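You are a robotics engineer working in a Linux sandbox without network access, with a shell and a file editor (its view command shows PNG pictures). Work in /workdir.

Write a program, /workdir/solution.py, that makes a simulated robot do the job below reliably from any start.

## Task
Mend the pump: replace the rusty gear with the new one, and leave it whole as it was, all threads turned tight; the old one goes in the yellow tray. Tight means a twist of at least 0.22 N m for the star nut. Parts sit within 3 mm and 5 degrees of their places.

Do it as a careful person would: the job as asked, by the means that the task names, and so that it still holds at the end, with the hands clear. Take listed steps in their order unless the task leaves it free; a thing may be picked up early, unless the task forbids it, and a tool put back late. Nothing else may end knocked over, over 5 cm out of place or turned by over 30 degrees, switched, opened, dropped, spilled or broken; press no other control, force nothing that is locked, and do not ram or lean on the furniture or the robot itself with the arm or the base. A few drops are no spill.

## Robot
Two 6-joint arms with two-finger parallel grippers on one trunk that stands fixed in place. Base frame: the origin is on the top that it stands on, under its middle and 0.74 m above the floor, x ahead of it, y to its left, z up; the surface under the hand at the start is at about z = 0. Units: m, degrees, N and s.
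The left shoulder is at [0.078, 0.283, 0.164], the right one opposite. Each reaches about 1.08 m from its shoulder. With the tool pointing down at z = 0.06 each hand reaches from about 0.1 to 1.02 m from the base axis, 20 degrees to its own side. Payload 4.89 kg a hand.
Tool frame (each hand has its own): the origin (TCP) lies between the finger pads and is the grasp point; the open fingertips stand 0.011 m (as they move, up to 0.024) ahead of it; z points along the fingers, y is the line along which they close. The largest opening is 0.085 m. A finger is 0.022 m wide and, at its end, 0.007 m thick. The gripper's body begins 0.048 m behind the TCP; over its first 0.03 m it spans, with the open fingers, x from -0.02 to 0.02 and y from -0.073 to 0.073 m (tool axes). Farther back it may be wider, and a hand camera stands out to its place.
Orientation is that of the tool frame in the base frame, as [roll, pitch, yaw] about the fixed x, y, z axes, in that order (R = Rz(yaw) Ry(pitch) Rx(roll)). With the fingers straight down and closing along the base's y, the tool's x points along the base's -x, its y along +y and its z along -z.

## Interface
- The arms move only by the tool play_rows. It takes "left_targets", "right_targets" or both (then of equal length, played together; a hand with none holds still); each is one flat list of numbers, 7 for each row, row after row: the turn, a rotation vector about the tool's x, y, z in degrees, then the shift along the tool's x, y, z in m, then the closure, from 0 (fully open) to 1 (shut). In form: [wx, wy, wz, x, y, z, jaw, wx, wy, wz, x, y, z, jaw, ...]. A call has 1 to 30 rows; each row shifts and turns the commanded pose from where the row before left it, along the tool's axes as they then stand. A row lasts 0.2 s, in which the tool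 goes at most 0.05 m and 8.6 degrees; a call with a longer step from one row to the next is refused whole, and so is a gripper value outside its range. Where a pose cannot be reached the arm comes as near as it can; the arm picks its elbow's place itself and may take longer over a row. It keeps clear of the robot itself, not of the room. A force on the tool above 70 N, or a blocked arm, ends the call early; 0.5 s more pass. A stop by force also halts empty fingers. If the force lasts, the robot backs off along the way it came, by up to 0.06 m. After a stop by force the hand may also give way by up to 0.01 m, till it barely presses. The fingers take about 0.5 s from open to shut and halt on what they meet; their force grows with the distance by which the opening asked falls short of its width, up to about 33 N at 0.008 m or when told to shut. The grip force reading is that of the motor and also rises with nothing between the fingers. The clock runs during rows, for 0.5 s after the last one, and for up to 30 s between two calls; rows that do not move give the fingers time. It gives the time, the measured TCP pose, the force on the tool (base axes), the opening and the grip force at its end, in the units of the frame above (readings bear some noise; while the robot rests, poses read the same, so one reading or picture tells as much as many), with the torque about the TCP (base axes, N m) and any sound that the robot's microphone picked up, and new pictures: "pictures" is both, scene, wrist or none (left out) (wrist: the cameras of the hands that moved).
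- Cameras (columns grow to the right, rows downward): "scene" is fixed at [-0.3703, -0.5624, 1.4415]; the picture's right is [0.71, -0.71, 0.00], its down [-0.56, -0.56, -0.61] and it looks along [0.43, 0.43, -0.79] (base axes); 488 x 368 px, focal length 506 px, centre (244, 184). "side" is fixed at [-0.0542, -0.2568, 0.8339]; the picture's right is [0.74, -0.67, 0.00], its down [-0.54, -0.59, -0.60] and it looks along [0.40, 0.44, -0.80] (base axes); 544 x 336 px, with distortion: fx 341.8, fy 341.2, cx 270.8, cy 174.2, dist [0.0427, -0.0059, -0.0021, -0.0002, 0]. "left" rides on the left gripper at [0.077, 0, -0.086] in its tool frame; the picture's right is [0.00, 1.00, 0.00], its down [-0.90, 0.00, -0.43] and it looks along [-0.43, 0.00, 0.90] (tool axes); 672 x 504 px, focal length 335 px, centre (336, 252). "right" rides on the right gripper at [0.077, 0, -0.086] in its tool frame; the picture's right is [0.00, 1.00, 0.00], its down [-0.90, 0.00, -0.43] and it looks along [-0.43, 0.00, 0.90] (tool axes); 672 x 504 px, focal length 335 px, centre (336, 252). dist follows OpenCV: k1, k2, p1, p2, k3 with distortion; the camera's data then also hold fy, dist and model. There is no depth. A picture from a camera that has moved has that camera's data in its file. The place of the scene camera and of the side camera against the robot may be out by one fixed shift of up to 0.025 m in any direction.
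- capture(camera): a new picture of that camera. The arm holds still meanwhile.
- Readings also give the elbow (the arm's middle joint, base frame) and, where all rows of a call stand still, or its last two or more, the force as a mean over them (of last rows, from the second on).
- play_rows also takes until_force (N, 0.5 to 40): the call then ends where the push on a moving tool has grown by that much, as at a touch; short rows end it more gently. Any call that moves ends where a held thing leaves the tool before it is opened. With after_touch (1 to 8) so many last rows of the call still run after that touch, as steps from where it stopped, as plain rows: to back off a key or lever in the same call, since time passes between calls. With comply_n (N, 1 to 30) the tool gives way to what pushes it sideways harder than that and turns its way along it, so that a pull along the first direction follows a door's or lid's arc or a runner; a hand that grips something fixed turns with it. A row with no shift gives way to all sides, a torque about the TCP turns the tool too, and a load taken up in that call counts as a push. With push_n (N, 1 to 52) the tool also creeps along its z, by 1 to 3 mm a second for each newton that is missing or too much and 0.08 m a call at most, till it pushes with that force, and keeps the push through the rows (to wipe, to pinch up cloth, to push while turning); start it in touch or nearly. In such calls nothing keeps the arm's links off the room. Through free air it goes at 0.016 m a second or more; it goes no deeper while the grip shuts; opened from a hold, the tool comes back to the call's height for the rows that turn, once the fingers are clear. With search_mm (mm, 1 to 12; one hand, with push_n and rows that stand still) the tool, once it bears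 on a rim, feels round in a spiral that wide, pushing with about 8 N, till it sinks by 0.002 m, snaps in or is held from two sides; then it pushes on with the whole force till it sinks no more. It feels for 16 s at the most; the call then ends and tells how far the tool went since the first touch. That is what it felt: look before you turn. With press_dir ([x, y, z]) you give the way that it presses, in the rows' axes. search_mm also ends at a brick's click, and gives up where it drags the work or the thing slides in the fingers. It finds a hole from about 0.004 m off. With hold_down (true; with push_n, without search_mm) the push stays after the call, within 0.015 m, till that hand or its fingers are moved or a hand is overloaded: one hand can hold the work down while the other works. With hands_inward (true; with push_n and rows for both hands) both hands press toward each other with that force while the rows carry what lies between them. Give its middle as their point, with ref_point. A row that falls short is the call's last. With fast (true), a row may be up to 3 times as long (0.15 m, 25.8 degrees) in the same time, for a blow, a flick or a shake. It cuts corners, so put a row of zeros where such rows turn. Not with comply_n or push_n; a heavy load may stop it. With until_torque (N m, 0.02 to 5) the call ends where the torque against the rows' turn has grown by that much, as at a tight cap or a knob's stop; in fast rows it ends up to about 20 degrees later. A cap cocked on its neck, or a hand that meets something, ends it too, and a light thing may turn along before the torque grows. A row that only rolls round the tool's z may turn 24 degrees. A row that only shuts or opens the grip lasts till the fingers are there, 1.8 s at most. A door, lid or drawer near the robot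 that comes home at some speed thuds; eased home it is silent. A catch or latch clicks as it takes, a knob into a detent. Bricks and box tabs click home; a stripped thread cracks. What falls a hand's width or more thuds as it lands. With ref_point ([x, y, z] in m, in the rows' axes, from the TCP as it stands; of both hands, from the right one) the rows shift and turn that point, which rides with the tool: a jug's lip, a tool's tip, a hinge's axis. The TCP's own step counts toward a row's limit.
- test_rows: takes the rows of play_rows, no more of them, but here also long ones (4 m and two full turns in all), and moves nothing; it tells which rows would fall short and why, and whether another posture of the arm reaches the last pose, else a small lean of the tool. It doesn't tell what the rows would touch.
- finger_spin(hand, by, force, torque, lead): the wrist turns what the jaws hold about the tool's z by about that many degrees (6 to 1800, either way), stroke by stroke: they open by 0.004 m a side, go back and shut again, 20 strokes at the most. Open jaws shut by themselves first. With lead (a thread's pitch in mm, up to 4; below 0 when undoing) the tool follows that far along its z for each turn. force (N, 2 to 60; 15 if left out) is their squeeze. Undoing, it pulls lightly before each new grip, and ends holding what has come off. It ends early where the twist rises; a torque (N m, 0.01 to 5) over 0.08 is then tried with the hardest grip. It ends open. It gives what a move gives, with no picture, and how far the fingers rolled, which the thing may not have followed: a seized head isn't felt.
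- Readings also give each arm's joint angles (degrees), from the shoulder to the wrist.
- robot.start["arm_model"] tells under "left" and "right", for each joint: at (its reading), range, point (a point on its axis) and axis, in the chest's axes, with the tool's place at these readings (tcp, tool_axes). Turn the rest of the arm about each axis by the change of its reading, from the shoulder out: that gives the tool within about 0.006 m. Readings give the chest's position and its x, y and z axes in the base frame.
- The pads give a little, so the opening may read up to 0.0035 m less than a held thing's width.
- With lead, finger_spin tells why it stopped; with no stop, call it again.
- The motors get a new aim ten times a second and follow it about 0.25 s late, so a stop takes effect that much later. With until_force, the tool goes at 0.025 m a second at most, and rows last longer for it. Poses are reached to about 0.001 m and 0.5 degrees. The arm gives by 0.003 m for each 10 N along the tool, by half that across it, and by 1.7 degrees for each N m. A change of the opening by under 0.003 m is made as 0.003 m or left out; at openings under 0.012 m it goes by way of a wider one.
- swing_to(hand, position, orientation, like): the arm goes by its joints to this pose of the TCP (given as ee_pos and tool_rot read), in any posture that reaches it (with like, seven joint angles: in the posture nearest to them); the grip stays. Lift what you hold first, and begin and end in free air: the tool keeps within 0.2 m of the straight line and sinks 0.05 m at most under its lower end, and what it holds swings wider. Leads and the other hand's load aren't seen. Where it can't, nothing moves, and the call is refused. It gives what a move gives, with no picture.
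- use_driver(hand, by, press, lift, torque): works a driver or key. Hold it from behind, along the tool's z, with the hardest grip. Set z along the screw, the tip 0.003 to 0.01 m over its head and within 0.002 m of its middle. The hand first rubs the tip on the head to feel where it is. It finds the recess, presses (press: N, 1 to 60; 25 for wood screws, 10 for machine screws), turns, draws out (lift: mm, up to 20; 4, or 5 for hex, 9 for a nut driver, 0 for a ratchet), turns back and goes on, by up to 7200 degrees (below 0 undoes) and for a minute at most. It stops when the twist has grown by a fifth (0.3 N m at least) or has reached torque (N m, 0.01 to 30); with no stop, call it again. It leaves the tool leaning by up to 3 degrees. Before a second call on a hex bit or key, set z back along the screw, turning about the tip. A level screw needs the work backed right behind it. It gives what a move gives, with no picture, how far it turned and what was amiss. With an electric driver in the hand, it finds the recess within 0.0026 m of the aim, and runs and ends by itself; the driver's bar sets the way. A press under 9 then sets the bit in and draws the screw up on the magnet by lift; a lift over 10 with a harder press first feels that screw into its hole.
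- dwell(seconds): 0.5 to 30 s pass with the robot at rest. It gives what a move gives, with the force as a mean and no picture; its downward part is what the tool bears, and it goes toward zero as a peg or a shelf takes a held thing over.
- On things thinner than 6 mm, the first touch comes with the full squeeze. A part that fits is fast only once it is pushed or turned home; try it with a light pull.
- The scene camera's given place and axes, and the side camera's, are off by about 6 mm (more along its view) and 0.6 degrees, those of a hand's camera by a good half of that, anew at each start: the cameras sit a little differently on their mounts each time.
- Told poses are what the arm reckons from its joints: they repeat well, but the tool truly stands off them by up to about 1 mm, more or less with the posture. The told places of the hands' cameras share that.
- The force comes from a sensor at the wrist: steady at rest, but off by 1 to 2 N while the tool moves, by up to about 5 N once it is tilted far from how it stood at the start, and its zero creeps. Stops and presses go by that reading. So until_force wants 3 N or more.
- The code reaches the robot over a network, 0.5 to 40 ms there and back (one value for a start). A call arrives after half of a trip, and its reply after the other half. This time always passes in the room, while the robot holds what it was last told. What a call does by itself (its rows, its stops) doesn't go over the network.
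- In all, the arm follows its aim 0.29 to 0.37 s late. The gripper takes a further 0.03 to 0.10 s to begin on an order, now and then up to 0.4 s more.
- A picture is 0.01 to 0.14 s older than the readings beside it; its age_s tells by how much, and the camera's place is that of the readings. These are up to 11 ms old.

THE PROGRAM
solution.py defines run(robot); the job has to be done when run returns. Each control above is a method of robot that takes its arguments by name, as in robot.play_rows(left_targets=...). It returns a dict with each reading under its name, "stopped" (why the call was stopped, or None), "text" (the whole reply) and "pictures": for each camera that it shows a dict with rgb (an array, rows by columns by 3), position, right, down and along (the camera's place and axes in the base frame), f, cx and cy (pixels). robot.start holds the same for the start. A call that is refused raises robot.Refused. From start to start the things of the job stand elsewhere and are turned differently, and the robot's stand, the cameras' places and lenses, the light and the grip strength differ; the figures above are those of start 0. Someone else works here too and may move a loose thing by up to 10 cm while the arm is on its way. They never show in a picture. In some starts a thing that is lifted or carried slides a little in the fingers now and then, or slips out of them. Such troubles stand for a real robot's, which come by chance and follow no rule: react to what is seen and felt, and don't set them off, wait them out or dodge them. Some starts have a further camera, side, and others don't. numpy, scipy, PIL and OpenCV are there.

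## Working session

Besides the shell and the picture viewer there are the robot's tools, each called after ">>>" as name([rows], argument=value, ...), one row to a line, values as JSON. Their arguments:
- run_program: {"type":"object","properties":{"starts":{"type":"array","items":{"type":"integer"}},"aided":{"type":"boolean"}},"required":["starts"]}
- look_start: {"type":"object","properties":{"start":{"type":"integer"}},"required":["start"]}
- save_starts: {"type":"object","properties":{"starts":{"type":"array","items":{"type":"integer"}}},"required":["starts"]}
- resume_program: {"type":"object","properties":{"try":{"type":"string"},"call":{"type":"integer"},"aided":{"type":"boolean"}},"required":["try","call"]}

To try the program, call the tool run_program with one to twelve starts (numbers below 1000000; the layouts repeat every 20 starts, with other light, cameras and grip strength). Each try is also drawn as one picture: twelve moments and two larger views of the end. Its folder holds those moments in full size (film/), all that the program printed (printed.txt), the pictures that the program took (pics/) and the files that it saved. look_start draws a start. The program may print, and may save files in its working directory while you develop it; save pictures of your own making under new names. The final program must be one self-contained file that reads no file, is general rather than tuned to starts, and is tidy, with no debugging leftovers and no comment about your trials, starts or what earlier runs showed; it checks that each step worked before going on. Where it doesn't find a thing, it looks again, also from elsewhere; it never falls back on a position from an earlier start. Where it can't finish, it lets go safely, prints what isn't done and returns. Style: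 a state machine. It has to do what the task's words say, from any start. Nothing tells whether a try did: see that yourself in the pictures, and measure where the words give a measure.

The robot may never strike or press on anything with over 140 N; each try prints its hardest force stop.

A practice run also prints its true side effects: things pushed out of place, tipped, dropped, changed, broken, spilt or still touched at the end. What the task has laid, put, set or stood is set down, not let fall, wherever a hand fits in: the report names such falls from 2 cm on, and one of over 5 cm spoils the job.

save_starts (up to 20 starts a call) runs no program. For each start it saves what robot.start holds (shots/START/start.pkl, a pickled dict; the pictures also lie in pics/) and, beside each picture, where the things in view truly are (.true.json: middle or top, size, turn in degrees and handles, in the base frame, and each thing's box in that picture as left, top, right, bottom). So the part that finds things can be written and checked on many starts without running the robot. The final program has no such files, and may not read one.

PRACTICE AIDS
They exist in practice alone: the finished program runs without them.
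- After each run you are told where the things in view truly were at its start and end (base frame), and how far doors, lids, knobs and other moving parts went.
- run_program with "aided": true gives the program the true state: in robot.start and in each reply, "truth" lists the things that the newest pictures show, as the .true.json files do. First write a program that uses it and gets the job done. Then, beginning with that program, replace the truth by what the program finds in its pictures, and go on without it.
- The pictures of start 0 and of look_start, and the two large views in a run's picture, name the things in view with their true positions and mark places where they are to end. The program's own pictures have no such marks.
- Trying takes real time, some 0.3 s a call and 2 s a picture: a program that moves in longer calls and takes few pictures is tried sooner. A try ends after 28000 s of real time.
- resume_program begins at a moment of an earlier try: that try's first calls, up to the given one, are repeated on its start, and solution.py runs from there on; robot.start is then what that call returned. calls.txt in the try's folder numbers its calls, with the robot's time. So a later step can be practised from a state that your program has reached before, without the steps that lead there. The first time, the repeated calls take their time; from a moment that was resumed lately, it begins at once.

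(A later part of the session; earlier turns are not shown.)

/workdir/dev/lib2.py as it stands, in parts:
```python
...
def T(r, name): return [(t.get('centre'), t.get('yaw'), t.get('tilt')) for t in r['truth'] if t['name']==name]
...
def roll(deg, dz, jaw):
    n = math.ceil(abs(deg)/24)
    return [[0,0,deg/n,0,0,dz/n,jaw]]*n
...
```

View /workdir/v/m.png

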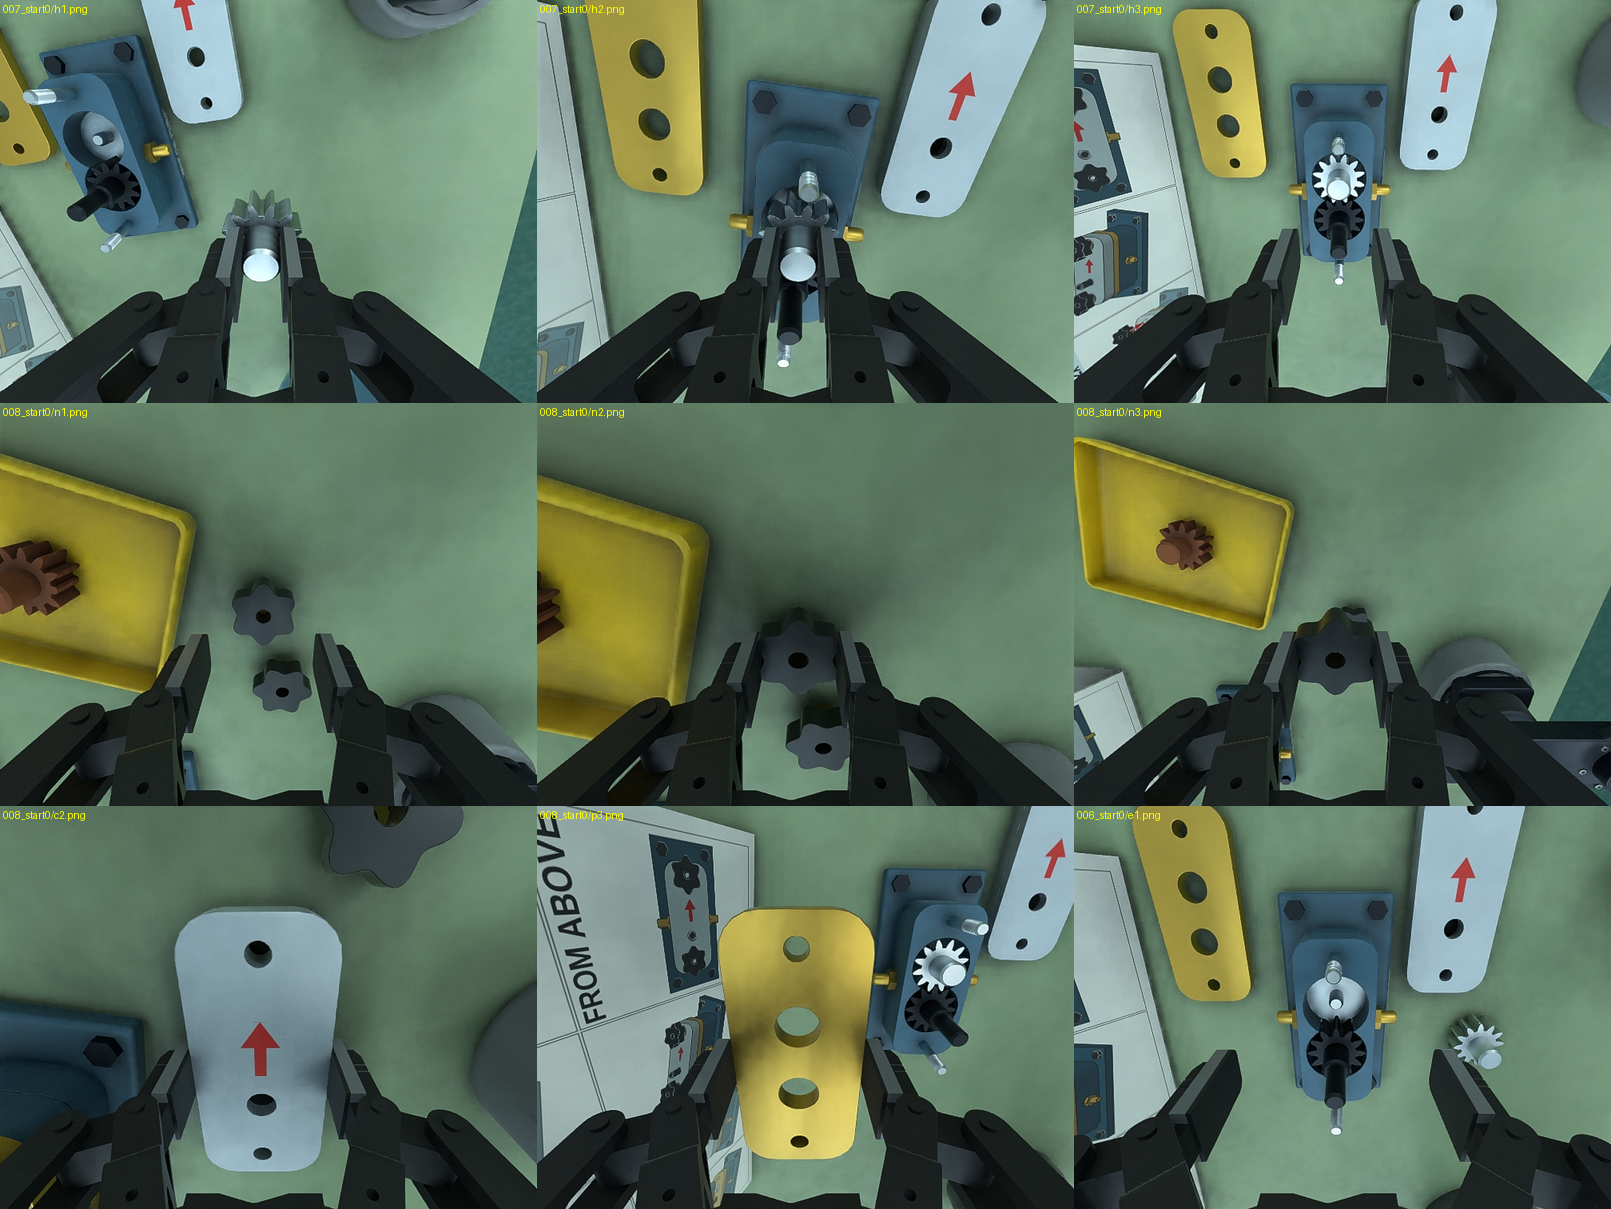

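```bash
mkdir -p /workdir/src; cd /workdir; cat > src/a_head.py <<'EOF'
"""Mend the gear pump with the right hand and its camera.

The pump is stripped (star nuts, cover, bearing plate), the rusty gear goes into the tray, the new
gear takes its place, and the pump is closed again and tightened.  Every part is found by fitting
its edges to the hand camera's pictures; every contact is made under a force guard.

Lengths are metres and angles degrees, except in the drawings of the parts, which are in mm.
Poses are 4 x 4 matrices in the base frame.
"""
import itertools
import math
from functools import cached_property

import cv2
import numpy as np
from scipy import ndimage
from scipy.spatial.transform import Rotation

MM = 0.001


# ---------------------------------------------------------------------------------------- poses

def frame(rotation=np.eye(3), position=(0, 0, 0)):
    pose = np.eye(4)
    pose[:3, :3], pose[:3, 3] = rotation, position
    return pose


def turn(axis, angle):
    return frame(Rotation.from_euler(axis, angle, degrees=True).as_matrix())


def shift(x=0.0, y=0.0, z=0.0):
    return frame(position=(x, y, z))


def level(x, y, z, yaw):
    return shift(x, y, z) @ turn('z', yaw)


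def nudge(step):
    """The pose that shifts by step[:3] and turns by the rotation vector step[3:6]."""
    return frame(Rotation.from_rotvec(step[3:6], degrees=True).as_matrix(), step[:3])


def invert(pose):
    return frame(pose[:3, :3].T, -pose[:3, :3].T @ pose[:3, 3])


def apply(pose, points):
    return points @ pose[:3, :3].T + pose[:3, 3]


def rotation_vector(rotation):
    return Rotation.from_matrix(rotation).as_rotvec(degrees=True)


def wrap(angle, period=360.0):
    return (angle + period / 2) % period - period / 2


def yaw_of(pose):
    return math.degrees(math.atan2(pose[1, 0] - pose[0, 1], pose[0, 0] + pose[1, 1]))


def tilt_of(pose):
    return math.degrees(math.acos(np.clip(pose[2, 2], -1, 1)))


def apart(a, b):
    """Distance between two poses as seen from above."""
    return float(np.linalg.norm(a[:2, 3] - b[:2, 3]))


DOWN = turn('y', 180)


def hand_pose(x, y, z, yaw, tilt=0.0):
    """Fingers down; a tilt of CAMERA_TILT makes the camera look straight down instead."""
    return level(x, y, z, yaw) @ DOWN @ turn('y', tilt)

EOF
cat > src/b_parts.py <<'EOF'

# ---------------------------------------------------------------------------------------- parts

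def circle(radius, x=0.0, y=0.0, corners=48, phase=0.0):
    angle = np.linspace(0, 2 * np.pi, corners, endpoint=False) + math.radians(phase)
    return np.stack([x + radius * np.cos(angle), y + radius * np.sin(angle)], 1)


def oblong(length, width, radius):
    arcs = []
    for quarter, (x, y) in enumerate([(1, 1), (-1, 1), (-1, -1), (1, -1)]):
        arc = np.roll(circle(radius, x * (length / 2 - radius), y * (width / 2 - radius)), -12 * quarter, 0)
        arcs.append(arc[:13])
    return np.vstack(arcs)


def star():
    ring = circle(1.0, corners=96)
    return ring * (17.9 + 2.46 * np.cos(6 * np.arctan2(ring[:, 1], ring[:, 0])))[:, None]


def teeth():
    flank = [(13.85, 2.6), (18.0, 1.8), (20.3, 0.6)]
    tooth = np.array([(r, -half, 0) for r, half in flank] + [(r, half, 0) for r, half in flank[::-1]])
    return np.vstack([apply(turn('z', 30 * k), tooth)[:, :2] for k in range(12)])


class Prism:
    """A counter-clockwise outline drawn up from z0 to z1; `edges` names the rims that show well."""
    CELL = 0.5

    def __init__(self, outline, z0, z1, edges='top foot', hole=False):
        self.outline, self.z0, self.z1 = np.array(outline, float), z0, z1
        self.edges, self.hole = edges, hole

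    def moved(self, x, z):
        return Prism(self.outline + (x, 0), self.z0 + z, self.z1 + z, self.edges, self.hole)

    @cached_property
    def _field(self):
        corner = self.outline.min(0) - 4
        size = np.ceil((self.outline.max(0) + 4 - corner) / self.CELL).astype(int)
        inside = np.zeros(size[::-1], np.uint8)
        cv2.fillPoly(inside, [np.round((self.outline - corner) / self.CELL * 16).astype(np.int32)], 1, shift=4)
        field = ndimage.distance_transform_edt(1 - inside) - ndimage.distance_transform_edt(inside)
        return corner, size, field * self.CELL

    def distance(self, points):
        """Signed distance of points from the prism, in mm."""
        corner, size, field = self._field
        cell = (points[:, :2] - corner) / self.CELL
        index = np.clip(np.round(cell), 0, size - 1).astype(int)
        side = field[index[:, 1], index[:, 0]] + np.linalg.norm(cell - index, axis=1) * self.CELL
        cap = np.maximum(self.z0 - points[:, 2], points[:, 2] - self.z1)
        outside = np.hypot(np.maximum(side, 0), np.maximum(cap, 0))
        return outside + np.minimum(np.maximum(side, cap), 0)

    def rim(self, z, spacing):
        """Points along the outline at a height, and the directions in which it runs there."""
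        loop = np.vstack([self.outline, self.outline[:1]])
        run = np.r_[0, np.cumsum(np.linalg.norm(np.diff(loop, axis=0), axis=1))]
        at = np.linspace(0, run[-1], max(16, int(run[-1] / spacing)), endpoint=False)

        def along(s):
            s = s % run[-1]
            return np.stack([np.interp(s, run, loop[:, 0]), np.interp(s, run, loop[:, 1]), z + 0 * s], 1)

        way = along(at + 0.4) - along(at - 0.4)
        return along(at), way / np.linalg.norm(way, axis=1, keepdims=True)


class Shape:
    """A rigid part: its solid, its edges, and spots (x, y, z, colour) that tell it from others."""

    def __init__(self, prisms, spots=(), period=360, spacing=2.5):
        self.prisms, self.period = prisms, period
        self.spots = [(np.array(spot[:3]) * MM, spot[3]) for spot in spots]
        points, ways, caps, walls, skin = [], [], [], [], []
        for prism in prisms:
            for name, z, up in (('top', prism.z1, 1), ('foot', prism.z0, -1)):
                rim, way = prism.rim(z, spacing)
                skin.append(prism.rim(z, 8.0)[0])
                if name in prism.edges:
                    points.append(rim)
                    ways.append(way)
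                    caps.append(np.tile([0, 0, up], (len(rim), 1)))
                    walls.append(np.cross(way, [0, 0, -1 if prism.hole else 1]))
        self.points, self.ways = np.vstack(points) * MM, np.vstack(ways)
        self.caps, self.walls = np.vstack(caps), np.vstack(walls)
        self.skin = np.vstack(skin) * MM
        self.height = self.skin[:, 2].max()
        self.radius = np.linalg.norm(self.skin[:, :2], axis=1).max()

    def distance(self, points):
        """Signed distance of points, given in the part's frame, from its solid."""
        points = points / MM
        nearest = np.full(len(points), np.inf)
        for prism in self.prisms:
            distance = prism.distance(points)
            nearest = np.maximum(nearest, -distance) if prism.hole else np.minimum(nearest, distance)
        return nearest * MM

    def visible(self, eye):
        """Which edge points show from a place given in the part's frame."""
        sight = eye - self.points
        sight /= np.linalg.norm(sight, axis=1, keepdims=True)
        facing = np.maximum((sight * self.caps).sum(1), (sight * self.walls).sum(1) - 0.1) > 0.05
        steps = np.r_[1.5, 3:20:2, 22:110:4] * MM
        rays = self.points[facing, None] + sight[facing, None] * steps[:, None]
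        facing[facing] = self.distance(rays.reshape(-1, 3)).reshape(-1, len(steps)).min(1) > -0.45 * MM
        return facing


STUD, AXLE = 51, 18
ARROW = [(-1, -2.5), (13.3, -2.5), (13.3, -7.8), (25, 0), (13.3, 7.8), (13.3, 2.5), (-1, 2.5)]


def ring_of_spots(radius, z, colour, count=6):
    return [(x, y, z, colour) for x, y in circle(radius, corners=count)]


def gear_shape(colour):
    return Shape([Prism(teeth(), 0, 20), Prism(circle(9), 20, 38.5, ''), Prism(circle(7.5), 38.5, 40, 'top')],
                 [(0, 0, 40, colour)] + ring_of_spots(12, 20, colour), period=30, spacing=1.3)


NUT = Shape([Prism(circle(8), 0, 8, ''), Prism(star(), 8, 22), Prism(circle(4.45), -1, 22, 'top', True)],
            [(0, 0, 22, 'any')] + ring_of_spots(12, 22, 'dark'), period=60, spacing=1.5)
PLATE = Shape([Prism(oblong(130, 58, 16), 0, 10)]
              + [Prism(circle(r, x), -1, 10, 'top', True)
                 for r, x in ((4.75, STUD), (4.75, -STUD), (9.7, AXLE), (9.7, -AXLE))],
              [(0, 0, 10, 'yellow')] + [(x, y, 10, 'yellow') for x in (-48, 0, 48) for y in (-19, 19)], period=180)
COVER = Shape([Prism(oblong(130, 58, 16), 0, 18), Prism(ARROW, 17, 18, 'top')]
              + [Prism(circle(r, x), -1, 18, 'top', True) for r, x in ((4.9, STUD), (4.9, -STUD), (6.9, -AXLE))],
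              [(15, 0, 18, 'red'), (6, 0, 18, 'red')] + [(x, y, 18, 'grey') for x in (-26, 0, 26) for y in (-19, 19)])
NEW_GEAR, OLD_GEAR = gear_shape('grey'), gear_shape('rust')
TRAY = Shape([Prism(oblong(160, 120, 8), 0, 25), Prism(oblong(154, 114, 5), 4, 26, '', True)],
             [(0, 0, 4, 'any')] + [(x, y, 4, 'yellow') for x in (-55, 0, 55) for y in (-36, 36)],
             period=180, spacing=4)

_CASE = [Prism(oblong(170, 80, 3), 0, 12, 'top'), Prism(oblong(124, 52, 14), 12, 50, 'top'),
         *[Prism(circle(21.4, x), 30, 50, 'top', True) for x in (AXLE, -AXLE)],
         *[Prism(circle(7.1, x, y, 6, 30), 12, 17, 'top') for x in (74, -74) for y in (28, -28)],
         *[Prism(oblong(12, 24, 1) + (0, y), 24, 36, '') for y in (37, -37)],
         *[Prism(circle(4, x), 50, 86, '') for x in (STUD, -STUD)],
         *[Prism(circle(3, x), 86, 87, 'top') for x in (STUD, -STUD)],
         Prism(circle(3.5, AXLE), 30, 45, 'top'), Prism(circle(9, -AXLE), 30, 70, ''),
         Prism(circle(6, -AXLE), 70, 95, ''), Prism(circle(4.75, -AXLE), 95, 96, 'top')]
OPEN_PUMP = Shape(_CASE + [Prism(circle(17, -AXLE), 30, 50, '')], spacing=2.5)
DRIVE_GEAR = Shape([Prism(teeth(), 0, 20, 'top'), Prism(circle(9), 20, 40, ''), Prism(circle(6), 40, 66, '')],
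                   period=30, spacing=1.3)
WHOLE_PUMP = Shape([_CASE[0], Prism(oblong(130, 58, 16), 12, 78, 'top'), Prism(ARROW, 77, 78, 'top'),
                    Prism(circle(6, -AXLE), 78, 96, ''),
                    *[Prism(circle(21, x), 84, 100, '') for x in (STUD, -STUD)]],
                   [(15, 0, 78, 'red'), (6, 0, 78, 'red')]
                   + [(x, y, 78, 'grey') for x in (-12, 12) for y in (-20, 20)]
                   + [(x, y, 100, 'dark') for x in (STUD, -STUD) for y in (-11, 11)])

EOF
cat > src/c_vision.py <<'EOF'

# --------------------------------------------------------------------------------------- vision

CAMERA_TILT = 25.5
CAMERA_MOUNT = shift(0.077, 0, -0.0863) @ turn('y', -CAMERA_TILT) @ turn('z', 90)


def fingertip(width):
    """How far the fingertips stand ahead of the TCP at an opening."""
    return float(np.interp(width, [0, 0.017, 0.038, 0.06, 0.0853], [0.0239, 0.024, 0.0225, 0.0186, 0.0105]))


def finger_links(width):
    """One finger as convex links, each between two sections (half depth, inner y, outer y, z)."""
    y, z = width / 2, fingertip(width)
    sections = [(0.011, y, y + 0.0075, z), (0.0115, y, y + 0.0105, z - 0.02), (0.014, y, y + 0.017, z - 0.036),
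                (0.02, y - 0.002, y + 0.033, z - 0.043), (0.02, min(y, 0.03), max(y + 0.034, 0.066), -0.05)]
    return [np.array([(side * x, edge, z) for x, *edges, z in pair for side in (-1, 1) for edge in edges])
            for pair in zip(sections, sections[1:])]


def sample(image, uv, blend=cv2.INTER_LINEAR):
    """The image's values at any array of pixel positions."""
    flat = uv.reshape(-1, 2).astype(np.float32)
    padded = np.vstack([flat, np.zeros((-len(flat) % 1024, 2), np.float32)]).reshape(-1, 1024, 2)
    if not len(padded):
        return np.zeros(uv.shape[:-1] + image.shape[2:], image.dtype)
    values = cv2.remap(image, padded, None, blend).reshape(-1, *image.shape[2:])
    return values[:len(flat)].reshape(uv.shape[:-1] + image.shape[2:])


class Camera:
    """What is learnt about the hand camera: how it sits on the tool and how it sees the bench."""

    def __init__(self):
        self.mount = CAMERA_MOUNT
        self.bench_hue = None


class View:
    """One picture of the hand camera, with the tool's pose and opening at that moment."""

    def __init__(self, picture, tool, width, camera):
        self.rgb, self.focal = picture['rgb'], picture['f']
        self.centre = np.array([picture['cx'], picture['cy']]) - 0.5
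        self.tool, self.width, self.camera = tool, width, camera

    @property
    def eye(self):
        return self.tool @ self.camera.mount

    def pixels(self, points):
        """Pixel positions of points given in the camera's frame."""
        return points[..., :2] / np.maximum(points[..., 2:], 1e-3) * self.focal + self.centre

    def project(self, points):
        return self.pixels(apply(invert(self.eye), points))

    def paint(self, mask, points, value):
        """Fill the convex outline of points given in the camera's frame."""
        outline = cv2.convexHull(np.clip(self.pixels(points), -5000, 5000).astype(np.int32))
        cv2.fillConvexPoly(mask, outline, value)

    @cached_property
    def framed(self):
        mask = np.zeros(self.rgb.shape[:2], np.uint8)
        mask[4:-26, 4:-4] = 1
        return mask

    @cached_property
    def clear(self):
        """Mask of the pixels that the fingers leave free."""
        mask = self.framed.copy()
        for link, side in itertools.product(finger_links(self.width), (1, -1)):
            self.paint(mask, apply(invert(self.camera.mount), link * (1, side, 1)), 0)
        return cv2.erode(mask, np.ones((9, 9), np.uint8))

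    def shows(self, points):
        """Which points, given in the camera's frame, are in the picture and not behind a finger."""
        uv = self.pixels(points)
        between = np.abs(apply(self.camera.mount, points)[..., 1]) < self.width / 2 + 0.0015
        return np.where(between, sample(self.framed, uv, cv2.INTER_NEAREST),
                        sample(self.clear, uv, cv2.INTER_NEAREST)) > 0

    @cached_property
    def smooth(self):
        return cv2.GaussianBlur(self.rgb.astype(np.float32), (0, 0), 0.7)

    @cached_property
    def tone(self):
        """Red and blue against green, and brightness, on a log scale on which the bench is zero."""
        log = np.log(cv2.GaussianBlur(self.rgb.astype(np.float32), (0, 0), 1.2) + 8)
        tone = np.dstack([log[..., 0] - log[..., 1], log[..., 2] - log[..., 1], log.mean(2)])
        seen = tone[::4, ::4][self.clear[::4, ::4] > 0]
        hue = self.camera.bench_hue
        if hue is None:
            counts, red, blue = np.histogram2d(seen[:, 0], seen[:, 1], np.arange(-1, 1, 0.02))
            i, j = np.unravel_index(ndimage.gaussian_filter(counts, 1.5).argmax(), counts.shape)
            hue = self.camera.bench_hue = np.array([red[i], blue[j]]) + 0.01
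        bench = np.r_[hue, np.median(seen[:, 2])]
        for _ in range(3):
            near = np.linalg.norm(seen[:, :2] - bench[:2], axis=1) < 0.08
            if near.mean() > 0.05:
                bench = np.median(seen[near], axis=0)
        return tone - bench.astype(np.float32)

    @cached_property
    def colours(self):
        red, blue, light = self.tone.transpose(2, 0, 1)
        masks = {'any': np.ones(red.shape, bool),
                 'bench': (np.hypot(red, blue) < 0.1) & (light > -1.1),
                 'grey': (blue > 0.08) & (blue < 0.65) & (red > 0) & (red < 0.45) & (light > -0.75),
                 'dark': (blue > 0.08) & (red > 0) & (red < 0.5) & (light < -0.2),
                 'yellow': (blue < -0.15) & (red > 0.1) & (red < 0.75),
                 'red': (red > 0.55) & (blue > 0),
                 'rust': (red > 0.5) & (blue > -0.45) & (blue < 0.3)}
        return {name: mask.astype(np.uint8) for name, mask in masks.items()}

    def _edge_field(self, blur):
        """Each pixel's edge as a vector of twice its angle, of a length that saturates at 1."""
        log = np.log(self.smooth + 30)
        dx, dy = (cv2.Sobel(log, cv2.CV_32F, *order) / 8 for order in ((1, 0), (0, 1)))
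        tensor = np.dstack([(dx * dx - dy * dy).sum(2), 2 * (dx * dy).sum(2), (dx * dx + dy * dy).sum(2)])
        tensor = cv2.GaussianBlur(tensor, (0, 0), blur)
        return tensor[..., :2] / (tensor[..., 2:] + 0.03 ** 2)

    @cached_property
    def coarse_edges(self):
        return self._edge_field(1.1)

    @cached_property
    def fine_edges(self):
        return self._edge_field(0.3)

    def normals(self, points, ways):
        """Pixel positions of edge points (camera's frame) and the edges' normals in the picture."""
        uv = self.pixels(points)
        run = self.pixels(points + ways * 0.0005) - uv
        run /= np.linalg.norm(run, axis=-1, keepdims=True) + 1e-9
        return uv, run[..., ::-1] * (1, -1)

    def agreement(self, field, points, ways):
        """For each edge point, from -1 to 1, how well the picture has an edge that runs its way."""
        uv, normal = self.normals(points, ways)
        seen = sample(field, uv)
        x, y = normal[..., 0], normal[..., 1]
        return seen[..., 0] * (x * x - y * y) + seen[..., 1] * 2 * x * y

    def edges_of(self, shape, pose):
        """Indices of the edge points that show, for a pose in the camera's frame."""
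        return np.flatnonzero(shape.visible(invert(pose)[:3, 3]) & self.shows(apply(pose, shape.points)))

    def nearest_edges(self, uv, normal, reach):
        """Offsets, along the normals, of the best edges within `reach` pixels, and where there is one."""
        offsets = np.arange(-reach - 1, reach + 1.01, 0.5)
        profile = sample(self.smooth, uv[:, None] + offsets[:, None] * normal[:, None], cv2.INTER_CUBIC)
        slope = np.linalg.norm(profile[:, 2:] - profile[:, :-2], axis=2)
        before, here, after = slope[:, :-2], slope[:, 1:-1], slope[:, 2:]
        offsets = offsets[2:-2]
        peaks = (here >= before) & (here >= after) & (here > 3)
        best = (np.sqrt(here) * peaks * np.exp(-0.5 * (offsets / reach) ** 2 * 2)).argmax(1)
        a, b, c, found = (array[np.arange(len(best)), best] for array in (before, here, after, peaks))
        return offsets[best] + 0.25 * (a - c) / np.minimum(a - 2 * b + c, -1e-6), found, b


def fit(views, shape, place, sigma, reaches):
    """Least-squares fit of a shape's edges to pictures.

    place(x, view) is the shape's pose in the camera's frame; x starts at zero, and sigma is how far
    each of its entries is expected to stray.  The search for edges narrows through `reaches` (pixels).
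    """
    sigma = np.array(sigma, float)
    x = np.zeros(len(sigma))
    for stage, reach in enumerate(reaches):
        if stage % 3 == 0:
            shown = [view.edges_of(shape, place(x * sigma, view)) for view in views]
        errors, slopes, weights = [], [], []
        for view, index in zip(views, shown):
            pose, points = place(x * sigma, view), shape.points[index]
            uv, normal = view.normals(apply(pose, points), shape.ways[index] @ pose[:3, :3].T)
            offset, found, strength = view.nearest_edges(uv, normal, reach)
            moves = [view.pixels(apply(place((x + 0.01 * unit) * sigma, view), points)) - uv for unit in np.eye(len(x))]
            errors.append(offset[found])
            slopes.append((np.array(moves) * normal).sum(2).T[found] * 100)
            weights.append(strength[found] / (strength[found] + 6))
        errors, slopes, weights = map(np.concatenate, (errors, slopes, weights))
        step = np.zeros(len(x))
        for _ in range(5):
            weight = weights / (1 + ((errors - slopes @ step) / max(0.35, reach / 4)) ** 2)
            normal_matrix = slopes.T @ (slopes * weight[:, None]) + np.eye(len(x))
            step = np.linalg.solve(normal_matrix, slopes.T @ (weight * errors) - x)
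        x += step
    return x * sigma


def likeness(view, shape, pose):
    """How well, up to 1, a picture shows a shape at a pose: by its edges, if its colours are there."""
    pose = invert(view.eye) @ pose
    index = view.edges_of(shape, pose)
    if len(index) < 0.4 * shape.visible(invert(pose)[:3, 3]).sum() or len(index) < 15:
        return 0.0
    points, ways = apply(pose, shape.points[index]), shape.ways[index] @ pose[:3, :3].T
    offset, found, _ = view.nearest_edges(*view.normals(points, ways), 2.5)
    sharp = found * np.exp(-0.5 * (offset / 1.0) ** 2)
    edges = float(np.mean(sharp * np.clip(1.5 * view.agreement(view.fine_edges, points, ways), 0, 1)))
    spots = [(apply(pose, spot), colour) for spot, colour in shape.spots if colour != 'any']
    hits = [sample(view.colours[colour], view.pixels(spot), cv2.INTER_NEAREST)
            for spot, colour in spots if view.shows(spot)]
    return edges * min(1.0, float(np.mean(hits)) / 0.6) if hits else edges


SLIDING = [0.005, 0.005, 0.0003, 0.1, 0.1, 5]


def refine(views, shape, pose, sigma=SLIDING, reaches=(5, 3, 2, 2, 1.5, 1.5)):
    """The pose near a given one that fits best; sigma is along and about the base's axes."""
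    middle = apply(pose, np.array([0, 0, shape.height / 2]))

    def moved(x):
        return shift(*middle) @ nudge(x) @ shift(*-middle) @ pose

    return moved(fit(views, shape, lambda x, view: invert(view.eye) @ moved(x), sigma, reaches))


def search(view, shape, rest, centre, radius, count=4):
    """The likeliest poses of a shape that lies like `rest`, at any yaw, within a radius of a place."""
    to_camera = invert(view.eye)
    anchor, colour = shape.spots[0]
    anchor = apply(rest, anchor)
    cell = 1.6 * max(view.eye[2, 3] - anchor[2], 0.1) / view.focal
    span = np.arange(-radius, radius, cell)
    places = np.stack(np.broadcast_arrays(span[:, None] + centre[0], span + centre[1], anchor[2]), -1).reshape(-1, 3)
    seen = apply(to_camera, places)
    keep = view.shows(seen) & (sample(view.colours[colour], view.pixels(seen), cv2.INTER_NEAREST) > 0)
    places, seen = places[keep], seen[keep]
    period = shape.period if abs(rest[2, 2]) > 0.99 else 360
    tops = np.flatnonzero(shape.visible(apply(invert(rest), anchor + (0, 0, 0.4))))
    tops = tops[np.random.default_rng(0).permutation(len(tops))[:90]]
    hits = []
    for yaw in np.linspace(0, period, max(4, int(math.radians(period) * shape.radius / cell / 1.5)), endpoint=False):
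        lying = turn('z', yaw) @ shift(*-anchor) @ rest
        rotated = frame(to_camera[:3, :3]) @ lying
        alive, misses = np.arange(len(places)), np.zeros(len(places))
        for spot, colour in shape.spots[1:]:
            uv = view.pixels(seen[alive] + apply(rotated, spot))
            hidden = sample(view.clear, uv, cv2.INTER_NEAREST) == 0
            misses[alive] += np.where(hidden, 0.5, 1 - sample(view.colours[colour], uv, cv2.INTER_NEAREST))
            alive = alive[misses[alive] <= 0.35 * len(shape.spots)]
        points, ways = apply(rotated, shape.points[tops]), shape.ways[tops] @ rotated[:3, :3].T
        for used, kept in ((24, 400), (90, 12)):
            score = view.agreement(view.coarse_edges, seen[alive, None] + points[:used], ways[:used]).mean(1)
            best = np.argsort(-score)[:kept]
            alive, score = alive[best], score[best]
        hits += [(value, shift(*places[k]) @ lying) for k, value in zip(alive, score)]
    poses = []
    for _, pose in sorted(hits, key=lambda hit: -hit[0]):
        if len(poses) < count and all(apart(pose, other) > 0.4 * shape.radius for other in poses):
            poses.append(pose)
    return poses


def detect(view, shape, centre, radius, rest=np.eye(4)):
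    """(likeness, pose) of all that looks like the shape in a picture, the best first."""
    poses = [refine([view], shape, pose, reaches=(3, 2, 1.5)) for pose in search(view, shape, rest, centre, radius)]
    return sorted(((likeness(view, shape, pose), pose) for pose in poses), key=lambda hit: -hit[0])


def calibrate(views, pump):
    """Fit the pump's pose and the camera's seat on the tool together; returns the pump's pose."""
    camera = views[0].camera
    mount = camera.mount

    def place(x, view):
        return invert(view.tool @ mount @ nudge(x[6:])) @ pump @ nudge(x[:6])

    sigma = [0.008, 0.008, 0.001, 0.05, 0.05, 2] + [0.004] * 3 + [0.4] * 3
    x = fit(views, WHOLE_PUMP, place, sigma, (14, 10, 7, 5, 3, 2, 2, 1.5, 1.5))
    camera.mount = mount @ nudge(x[6:])
    return pump @ nudge(x[:6])

EOF
cat > dev/off.py <<'EOF'
import sys, pickle, glob, time, os
import numpy as np, cv2
np.set_printoptions(precision=2, suppress=True, linewidth=170)
src=''.join(open(f).read() for f in sorted(glob.glob('/workdir/src/[a-y]_*.py')))
exec(compile(src,'sol','exec'))
def load(f,cam):
    d=pickle.load(open(f,'rb'))
    v=View(d['pic'],d['tool'] if 'tool' in d else frame(d['R'],d['p']),d['w'],cam); v.truth=d.get('truth') or []; v.name=f; v.d=d
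    return v
def truth(views,name):
    for v in views:
        for t in v.truth:
            if t['name']==name: return t
def draw(view,items,mask=True,sc=1,img=None):
    im=cv2.resize(view.rgb,None,fx=sc,fy=sc,interpolation=cv2.INTER_CUBIC) if img is None else img
    if mask:
        cs,_=cv2.findContours(view.clear,cv2.RETR_LIST,cv2.CHAIN_APPROX_NONE); cv2.drawContours(im,[c*sc for c in cs],-1,(255,0,255),1)
    for shape,pose in items:
        p=invert(view.eye)@pose; i=view.edges_of(shape,p)
        for u in view.pixels(apply(p,shape.points[i])): cv2.circle(im,tuple(np.round(((u+0.5)*sc-0.5)*16).astype(int)),10,(255,40,0) ,-1,cv2.LINE_AA,4)
    return im
def sheet(ims,cols,out='/workdir/v/m.png',sc=1):
    h=max(i.shape[0] for i in ims); w=max(i.shape[1] for i in ims)
    M=np.zeros((h*((len(ims)+cols-1)//cols),w*cols,3),np.uint8)
    for k,i in enumerate(ims): M[k//cols*h:k//cols*h+i.shape[0],k%cols*w:k%cols*w+i.shape[1]]=i
    cv2.imwrite(out,cv2.resize(M,None,fx=sc,fy=sc,interpolation=cv2.INTER_AREA)[...,::-1])
def xyw(p): return np.r_[p[:3,3]*1e3,yaw_of(p)]
EOF
cat > dev/t1.py <<'EOF'
exec(open('/workdir/dev/off.py').read())
for d in sorted(glob.glob('/workdir/runs/01[12]_*')):
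    cam=Camera(); O=[load(f,cam) for f in sorted(glob.glob(d+'/o?.pkl'))]; A=[load(f,cam) for f in sorted(glob.glob(d+'/a?.pkl'))]
    O[1].tone
    t0=time.time(); c=np.array(truth(O,'pump cover')['centre'])
    hs=[detect(v,WHOLE_PUMP,(0.25,0),0.45) for v in O]
    good=[max([s for s,p in h if np.linalg.norm(p[:2,3]-c[:2])<0.015],default=0) for h in hs]
    bad=max([s for h in hs for s,p in h if np.linalg.norm(p[:2,3]-c[:2])>0.015],default=0)
    s,p=max([x for h in hs for x in h],key=lambda x:x[0]); t1=time.time()
    P=calibrate(A,p); t2=time.time()
    m=invert(CAMERA_MOUNT)@cam.mount
    print(d[-7:],cam.bench_hue,np.array(good),round(bad,2),'cal',xyw(P)-[c[0]*1e3,c[1]*1e3,0,-90],m[:3,3]*1e3,rotation_vector(m[:3,:3]),np.array([likeness(v,WHOLE_PUMP,P) for v in A]),'%.1f %.1f'%(t1-t0,t2-t1))
    pickle.dump((cam.mount,cam.bench_hue,P),open(d+'/cal.pk','wb'))
EOF
python3 dev/t1.py
```

```text
_start1 [-0.25 -0.17] [0.78 0.87 0.91 0.91] 0.34 cal [-0.29 -0.09 -0.4  -0.63] [-1.66 -2.83 -1.41] [-0.01 -0.1   0.26] [0.9  0.88 0.77 0.91] 7.4 0.3
start17 [-0.21 -0.21] [0.77 0.91 0.92 0.94] 0.34 cal [ 0.23 -0.02 -0.63  0.62] [ 1.55 -0.57 -0.28] [-0.15 -0.03 -0.46] [0.93 0.9  0.85 0.92] 6.8 0.2
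_start2 [-0.23 -0.13] [0.   0.84 0.87 0.89] 0.54 cal [ 0.22  0.15 -0.16  0.19] [-2.81  1.97  0.75] [-0.22  0.14 -0.54] [0.76 0.81 0.77 0.93] 6.1 0.3
_start3 [-0.21 -0.19] [0.73 0.72 0.78 0.73] 0.25 cal [ 0.09 -0.4  -0.18  0.6 ] [ 2.31 -1.03  8.94] [-0.19  0.07 -0.81] [0.89 0.88 0.76 0.88] 6.5 0.3
start10 [-0.27 -0.17] [0.85 0.85 0.91 0.86] 0.24 cal [ 0.96 -0.04 -0.95  0.1 ] [-1.58 -1.66  4.15] [-0.09 -0.   -0.19] [0.91 0.86 0.88 0.88 0.84] 4.4 0.4
start12 [-0.27 -0.17] [0.   0.8  0.9  0.87] 0.18 cal [-0.34 -0.05  0.03  0.49] [-0.76 -3.24  1.5 ] [-0.14  0.19 -0.49] [0.83 0.87 0.82 0.87 0.83] 6.6 0.4
start13 [-0.29 -0.19] [0.   0.85 0.81 0.82] 0.19 cal [-0.47  0.29  0.07  0.34] [-0.74 -1.77  5.28] [-0.13 -0.09 -0.36] [0.81 0.87 0.85 0.89 0.86] 5.0 0.4
start14 [-0.25 -0.21] [0.   0.83 0.87 0.76] 0.17 cal [-0.19  0.35 -0.26 -0.06] [ 2.04 -1.84 -6.  ] [-0.6  -0.29  0.12] [0.89 0.9  0.88 0.9  0.84] 4.4 0.4
start18 [-0.25 -0.19] [0.   0.85 0.85 0.72] 0.21 cal [ 0.81  0.12 -0.26  0.52] [-0.17  0.71 -4.8 ] [-0.36 -0.03 -0.46] [0.89 0.87 0.82 0.89 0.75] 4.1 0.4
start20 [-0.27 -0.19] [0.   0.85 0.87 0.74] 0.14 cal [ 0.16  0.11  0.   -0.22] [-0.91 -1.88 -0.76] [-0.49  0.11  0.31] [0.84 0.86 0.82 0.84 0.79] 3.5 0.4
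_start4 [-0.23 -0.17] [0.   0.81 0.85 0.77] 0.16 cal [-0.18  0.34 -0.22  0.47] [ 0.2  -3.15 -7.23] [-0.65 -0.41 -0.81] [0.9  0.86 0.77 0.89 0.76] 3.3 0.3
_start5 [-0.23 -0.23] [0.   0.82 0.83 0.73] 0.1 cal [-0.17 -0.25 -0.24 -0.2 ] [ 3.03 -1.23 -0.82] [-0.19 -0.25 -0.01] [0.76 0.83 0.8  0.79 0.77] 3.5 0.4
_start6 [-0.25 -0.17] [0.77 0.78 0.74 0.83] 0.21 cal [ 0.01  0.29  0.   -0.21] [ 2.9  -0.85 -1.97] [-0.44  0.08  0.02] [0.76 0.8  0.85 0.8  0.8 ] 3.3 0.3
_start7 [-0.27 -0.15] [0.84 0.83 0.85 0.8 ] 0.24 cal [-0.18  0.12 -0.25  0.79] [ 1.41  1.61 -3.1 ] [-0.22  0.24 -0.55] [0.9  0.88 0.82 0.9  0.8 ] 4.5 0.3
_start8 [-0.25 -0.21] [0.67 0.8  0.8  0.79] 0.22 cal [ 0.41  0.34 -0.75 -0.35] [-5.88 -1.74  0.5 ] [-0.27 -0.09 -0.12] [0.83 0.88 0.82 0.87 0.88] 2.7 0.3
_start9 [-0.25 -0.15] [0.   0.75 0.81 0.7 ] 0.19 cal [ 0.32  0.12  0.23 -0.8 ] [ 3.92 -1.   -9.02] [-0.25 -0.18  0.82] [0.79 0.87 0.91 0.8  0.92] 6.2 0.4
```

```bash
cd /workdir; cat > dev/t2.py <<'EOF'
exec(open('/workdir/dev/off.py').read())
def calib(views,pump,fs):
    camera=views[0].camera; mount=camera.mount
    def place(x, view):
        return np.diag([1,1,1/(1+x[12]),1])@invert(view.tool @ mount @ nudge(x[6:])) @ pump @ nudge(x[:6])
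    sigma = [0.008, 0.008, 0.001, 0.05, 0.05, 2] + [0.004,0.004,0.008] + [0.4] * 3+[fs]
    x = fit(views, WHOLE_PUMP, place, sigma, (8, 7, 5, 3, 2, 2, 1.5, 1.5))
    camera.mount = mount @ nudge(x[6:]); return pump @ nudge(x[:6]),x[12]
for fs in (1e-6,0.01):
  E=[]
  for d in sorted(glob.glob('/workdir/runs/01[12]_*')):
    cam=Camera(); O=[load(f,cam) for f in sorted(glob.glob(d+'/o?.pkl'))]; A=[load(f,cam) for f in sorted(glob.glob(d+'/a?.pkl'))]
    cam.mount,cam.bench_hue,P=pickle.load(open(d+'/cal.pk','rb'))
    c=np.array(truth(O,'pump cover')['centre'])
    P,f=calib(A+O,P,fs)
    m=invert(CAMERA_MOUNT)@cam.mount
    per=np.array([(xyw(refine([v],WHOLE_PUMP,P))-xyw(P))[[0,1,3]] for v in A])
    e=xyw(P)-[c[0]*1e3,c[1]*1e3,0,-90]; E.append(e)
    print(d[-7:],e,m[:3,3]*1e3,rotation_vector(m[:3,:3]),'f%%%.2f'%(f*100),np.abs(per).max(0))
    if fs<1e-4: pickle.dump((cam.mount,cam.bench_hue,P),open(d+'/cal2.pk','wb'))
  print(np.mean(E,0),np.std(E,0))
EOF
python3 dev/t2.py
```

```text
_start1 [-0.23 -0.09 -0.27 -0.06] [-1.95 -2.14 -1.34] [ 0.14 -0.02 -0.33] f%0.00 [0.2  0.45 0.13]
start17 [ 0.27  0.09 -0.36 -0.08] [ 1.83 -0.18 -0.22] [-0.08 -0.11  0.24] f%0.00 [0.22 0.21 0.09]
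_start2 [ 0.19  0.15 -0.19 -0.03] [-2.8   2.41  0.83] [-0.11  0.13 -0.29] f%-0.00 [0.1  0.06 0.1 ]
_start3 [ 0.08 -0.41 -0.29  0.05] [ 2.42 -0.79  9.07] [-0.13  0.05 -0.28] f%0.00 [0.13 0.1  0.21]
start10 [ 1.05 -0.11 -1.07 -0.11] [-1.79 -0.54  4.66] [0.25 0.04 0.06] f%0.00 [0.21 0.46 0.1 ]
start12 [-0.24 -0.16 -0.36  0.01] [-0.67 -2.17  2.13] [0.21 0.14 0.04] f%0.00 [0.25 0.38 0.09]
start13 [-0.43  0.22 -0.39  0.11] [-0.69 -1.32  5.81] [ 0.05 -0.11 -0.12] f%0.00 [0.25 0.31 0.09]
start14 [-0.15  0.35 -0.04 -0.03] [ 1.29 -0.74 -5.97] [-0.32 -0.1   0.14] f%0.00 [0.16 0.22 0.11]
start18 [ 0.9  -0.03 -0.39 -0.08] [-0.91  1.75 -4.8 ] [-0.06  0.12  0.18] f%-0.00 [0.21 0.3  0.06]
start20 [ 0.17  0.15  0.33 -0.  ] [-1.63 -1.   -1.13] [-0.29  0.31  0.12] f%-0.00 [0.19 0.36 0.05]
_start4 [-0.06  0.38  0.23 -0.03] [-0.54 -2.19 -7.37] [-0.44 -0.25 -0.26] f%0.00 [0.2  0.55 0.07]
_start5 [-0.12 -0.26 -0.47 -0.05] [ 2.86 -0.05 -0.54] [ 0.16 -0.21 -0.12] f%0.00 [0.17 0.3  0.12]
_start6 [ 0.12  0.14 -0.11 -0.06] [ 2.95  0.17 -2.05] [-0.15  0.06 -0.12] f%-0.00 [0.15 0.25 0.11]
_start7 [-0.09  0.1  -0.45  0.11] [ 1.28  2.42 -2.71] [0.02 0.24 0.16] f%0.00 [0.26 0.35 0.09]
_start8 [ 0.47  0.28 -1.26 -0.12] [-7.15 -0.79  1.08] [ 0.05  0.25 -0.26] f%0.00 [0.16 0.26 0.1 ]
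_start9 [ 0.39  0.17 -0.18 -0.08] [ 4.02 -0.45 -8.33] [-0.05 -0.15  0.07] f%-0.00 [0.29 0.46 0.11]
[ 0.14  0.06 -0.33 -0.03] [0.39 0.21 0.39 0.07]
_start1 [-0.23 -0.11 -0.33 -0.05] [-1.98 -2.16 -1.5 ] [ 0.14 -0.02 -0.34] f%0.08 [0.21 0.43 0.13]
start17 [ 0.27  0.03 -0.52 -0.06] [ 1.75 -0.25 -0.96] [-0.09 -0.09  0.23] f%0.36 [0.22 0.32 0.11]
_start2 [ 0.19  0.18 -0.1  -0.03] [-2.78  2.48  1.08] [-0.1   0.13 -0.29] f%-0.13 [0.12 0.14 0.08]
_start3 [ 0.08 -0.42 -0.29  0.05] [ 2.4 -0.8  9. ] [-0.13  0.05 -0.28] f%0.03 [0.13 0.11 0.2 ]
start10 [ 1.02 -0.11 -1.05 -0.1 ] [-1.91 -0.46  3.85] [0.26 0.07 0.05] f%0.30 [0.29 0.46 0.08]
start12 [-0.27 -0.16 -0.24  0.01] [-0.79 -2.01  0.95] [0.23 0.17 0.04] f%0.39 [0.3  0.49 0.25]
start13 [-0.44  0.31  0.16  0.11] [-0.72 -1.45  5.74] [-0.05 -0.1  -0.12] f%-0.22 [0.12 0.54 0.09]
start14 [-0.15  0.37  0.19 -0.02] [ 1.26 -0.81 -6.28] [-0.37 -0.1   0.14] f%-0.00 [0.17 0.19 0.11]
start18 [ 0.9   0.09  0.02 -0.06] [-0.9   1.47 -4.07] [-0.18  0.12  0.16] f%-0.44 [0.14 0.61 0.09]
start20 [0.18 0.17 0.29 0.02] [-1.6  -1.27 -0.02] [-0.36  0.3   0.11] f%-0.43 [0.26 0.78 0.05]
_start4 [-0.07  0.38  0.03 -0.09] [-0.91 -2.84 -5.22] [-0.59 -0.16 -0.18] f%-0.97 [0.42 1.39 0.1 ]
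_start5 [-0.12 -0.25 -0.45 -0.05] [ 2.85 -0.07 -0.63] [ 0.15 -0.21 -0.12] f%0.02 [0.18 0.29 0.13]
_start6 [ 0.11  0.19 -0.01 -0.05] [ 2.96 -0.02 -1.16] [-0.2   0.07 -0.14] f%-0.36 [0.13 0.59 0.17]
_start7 [-0.1   0.09 -0.5   0.12] [ 1.13  2.49 -3.31] [0.04 0.27 0.15] f%0.25 [0.31 0.29 0.11]
_start8 [ 0.46  0.29 -1.16 -0.13] [-7.18 -0.73  0.51] [ 0.04  0.25 -0.25] f%0.17 [0.23 0.26 0.09]
_start9 [ 0.38  0.19  0.2  -0.08] [ 4.06 -0.46 -8.12] [-0.09 -0.16  0.06] f%-0.22 [0.3  0.54 0.17]
[ 0.14  0.08 -0.24 -0.03] [0.39 0.22 0.41 0.07]
```

```bash
cd /workdir; cat > dev/t3.py <<'EOF'
exec(open('/workdir/dev/off.py').read())
ims=[]
for d in ['012_start4','012_start9']:
    d='/workdir/runs/'+d
    cam=Camera(); A=[load(f,cam) for f in sorted(glob.glob(d+'/a?.pkl'))]
    cam.mount,cam.bench_hue,P=pickle.load(open(d+'/cal2.pk','rb'))
    for v in (A[1],A[4]):
        im=draw(v,[(WHOLE_PUMP,P)],sc=2); ims.append(im[200:1000,260:1060])
sheet(ims,2)
EOF
python3 dev/t3.py
```

```text
(no output)
```

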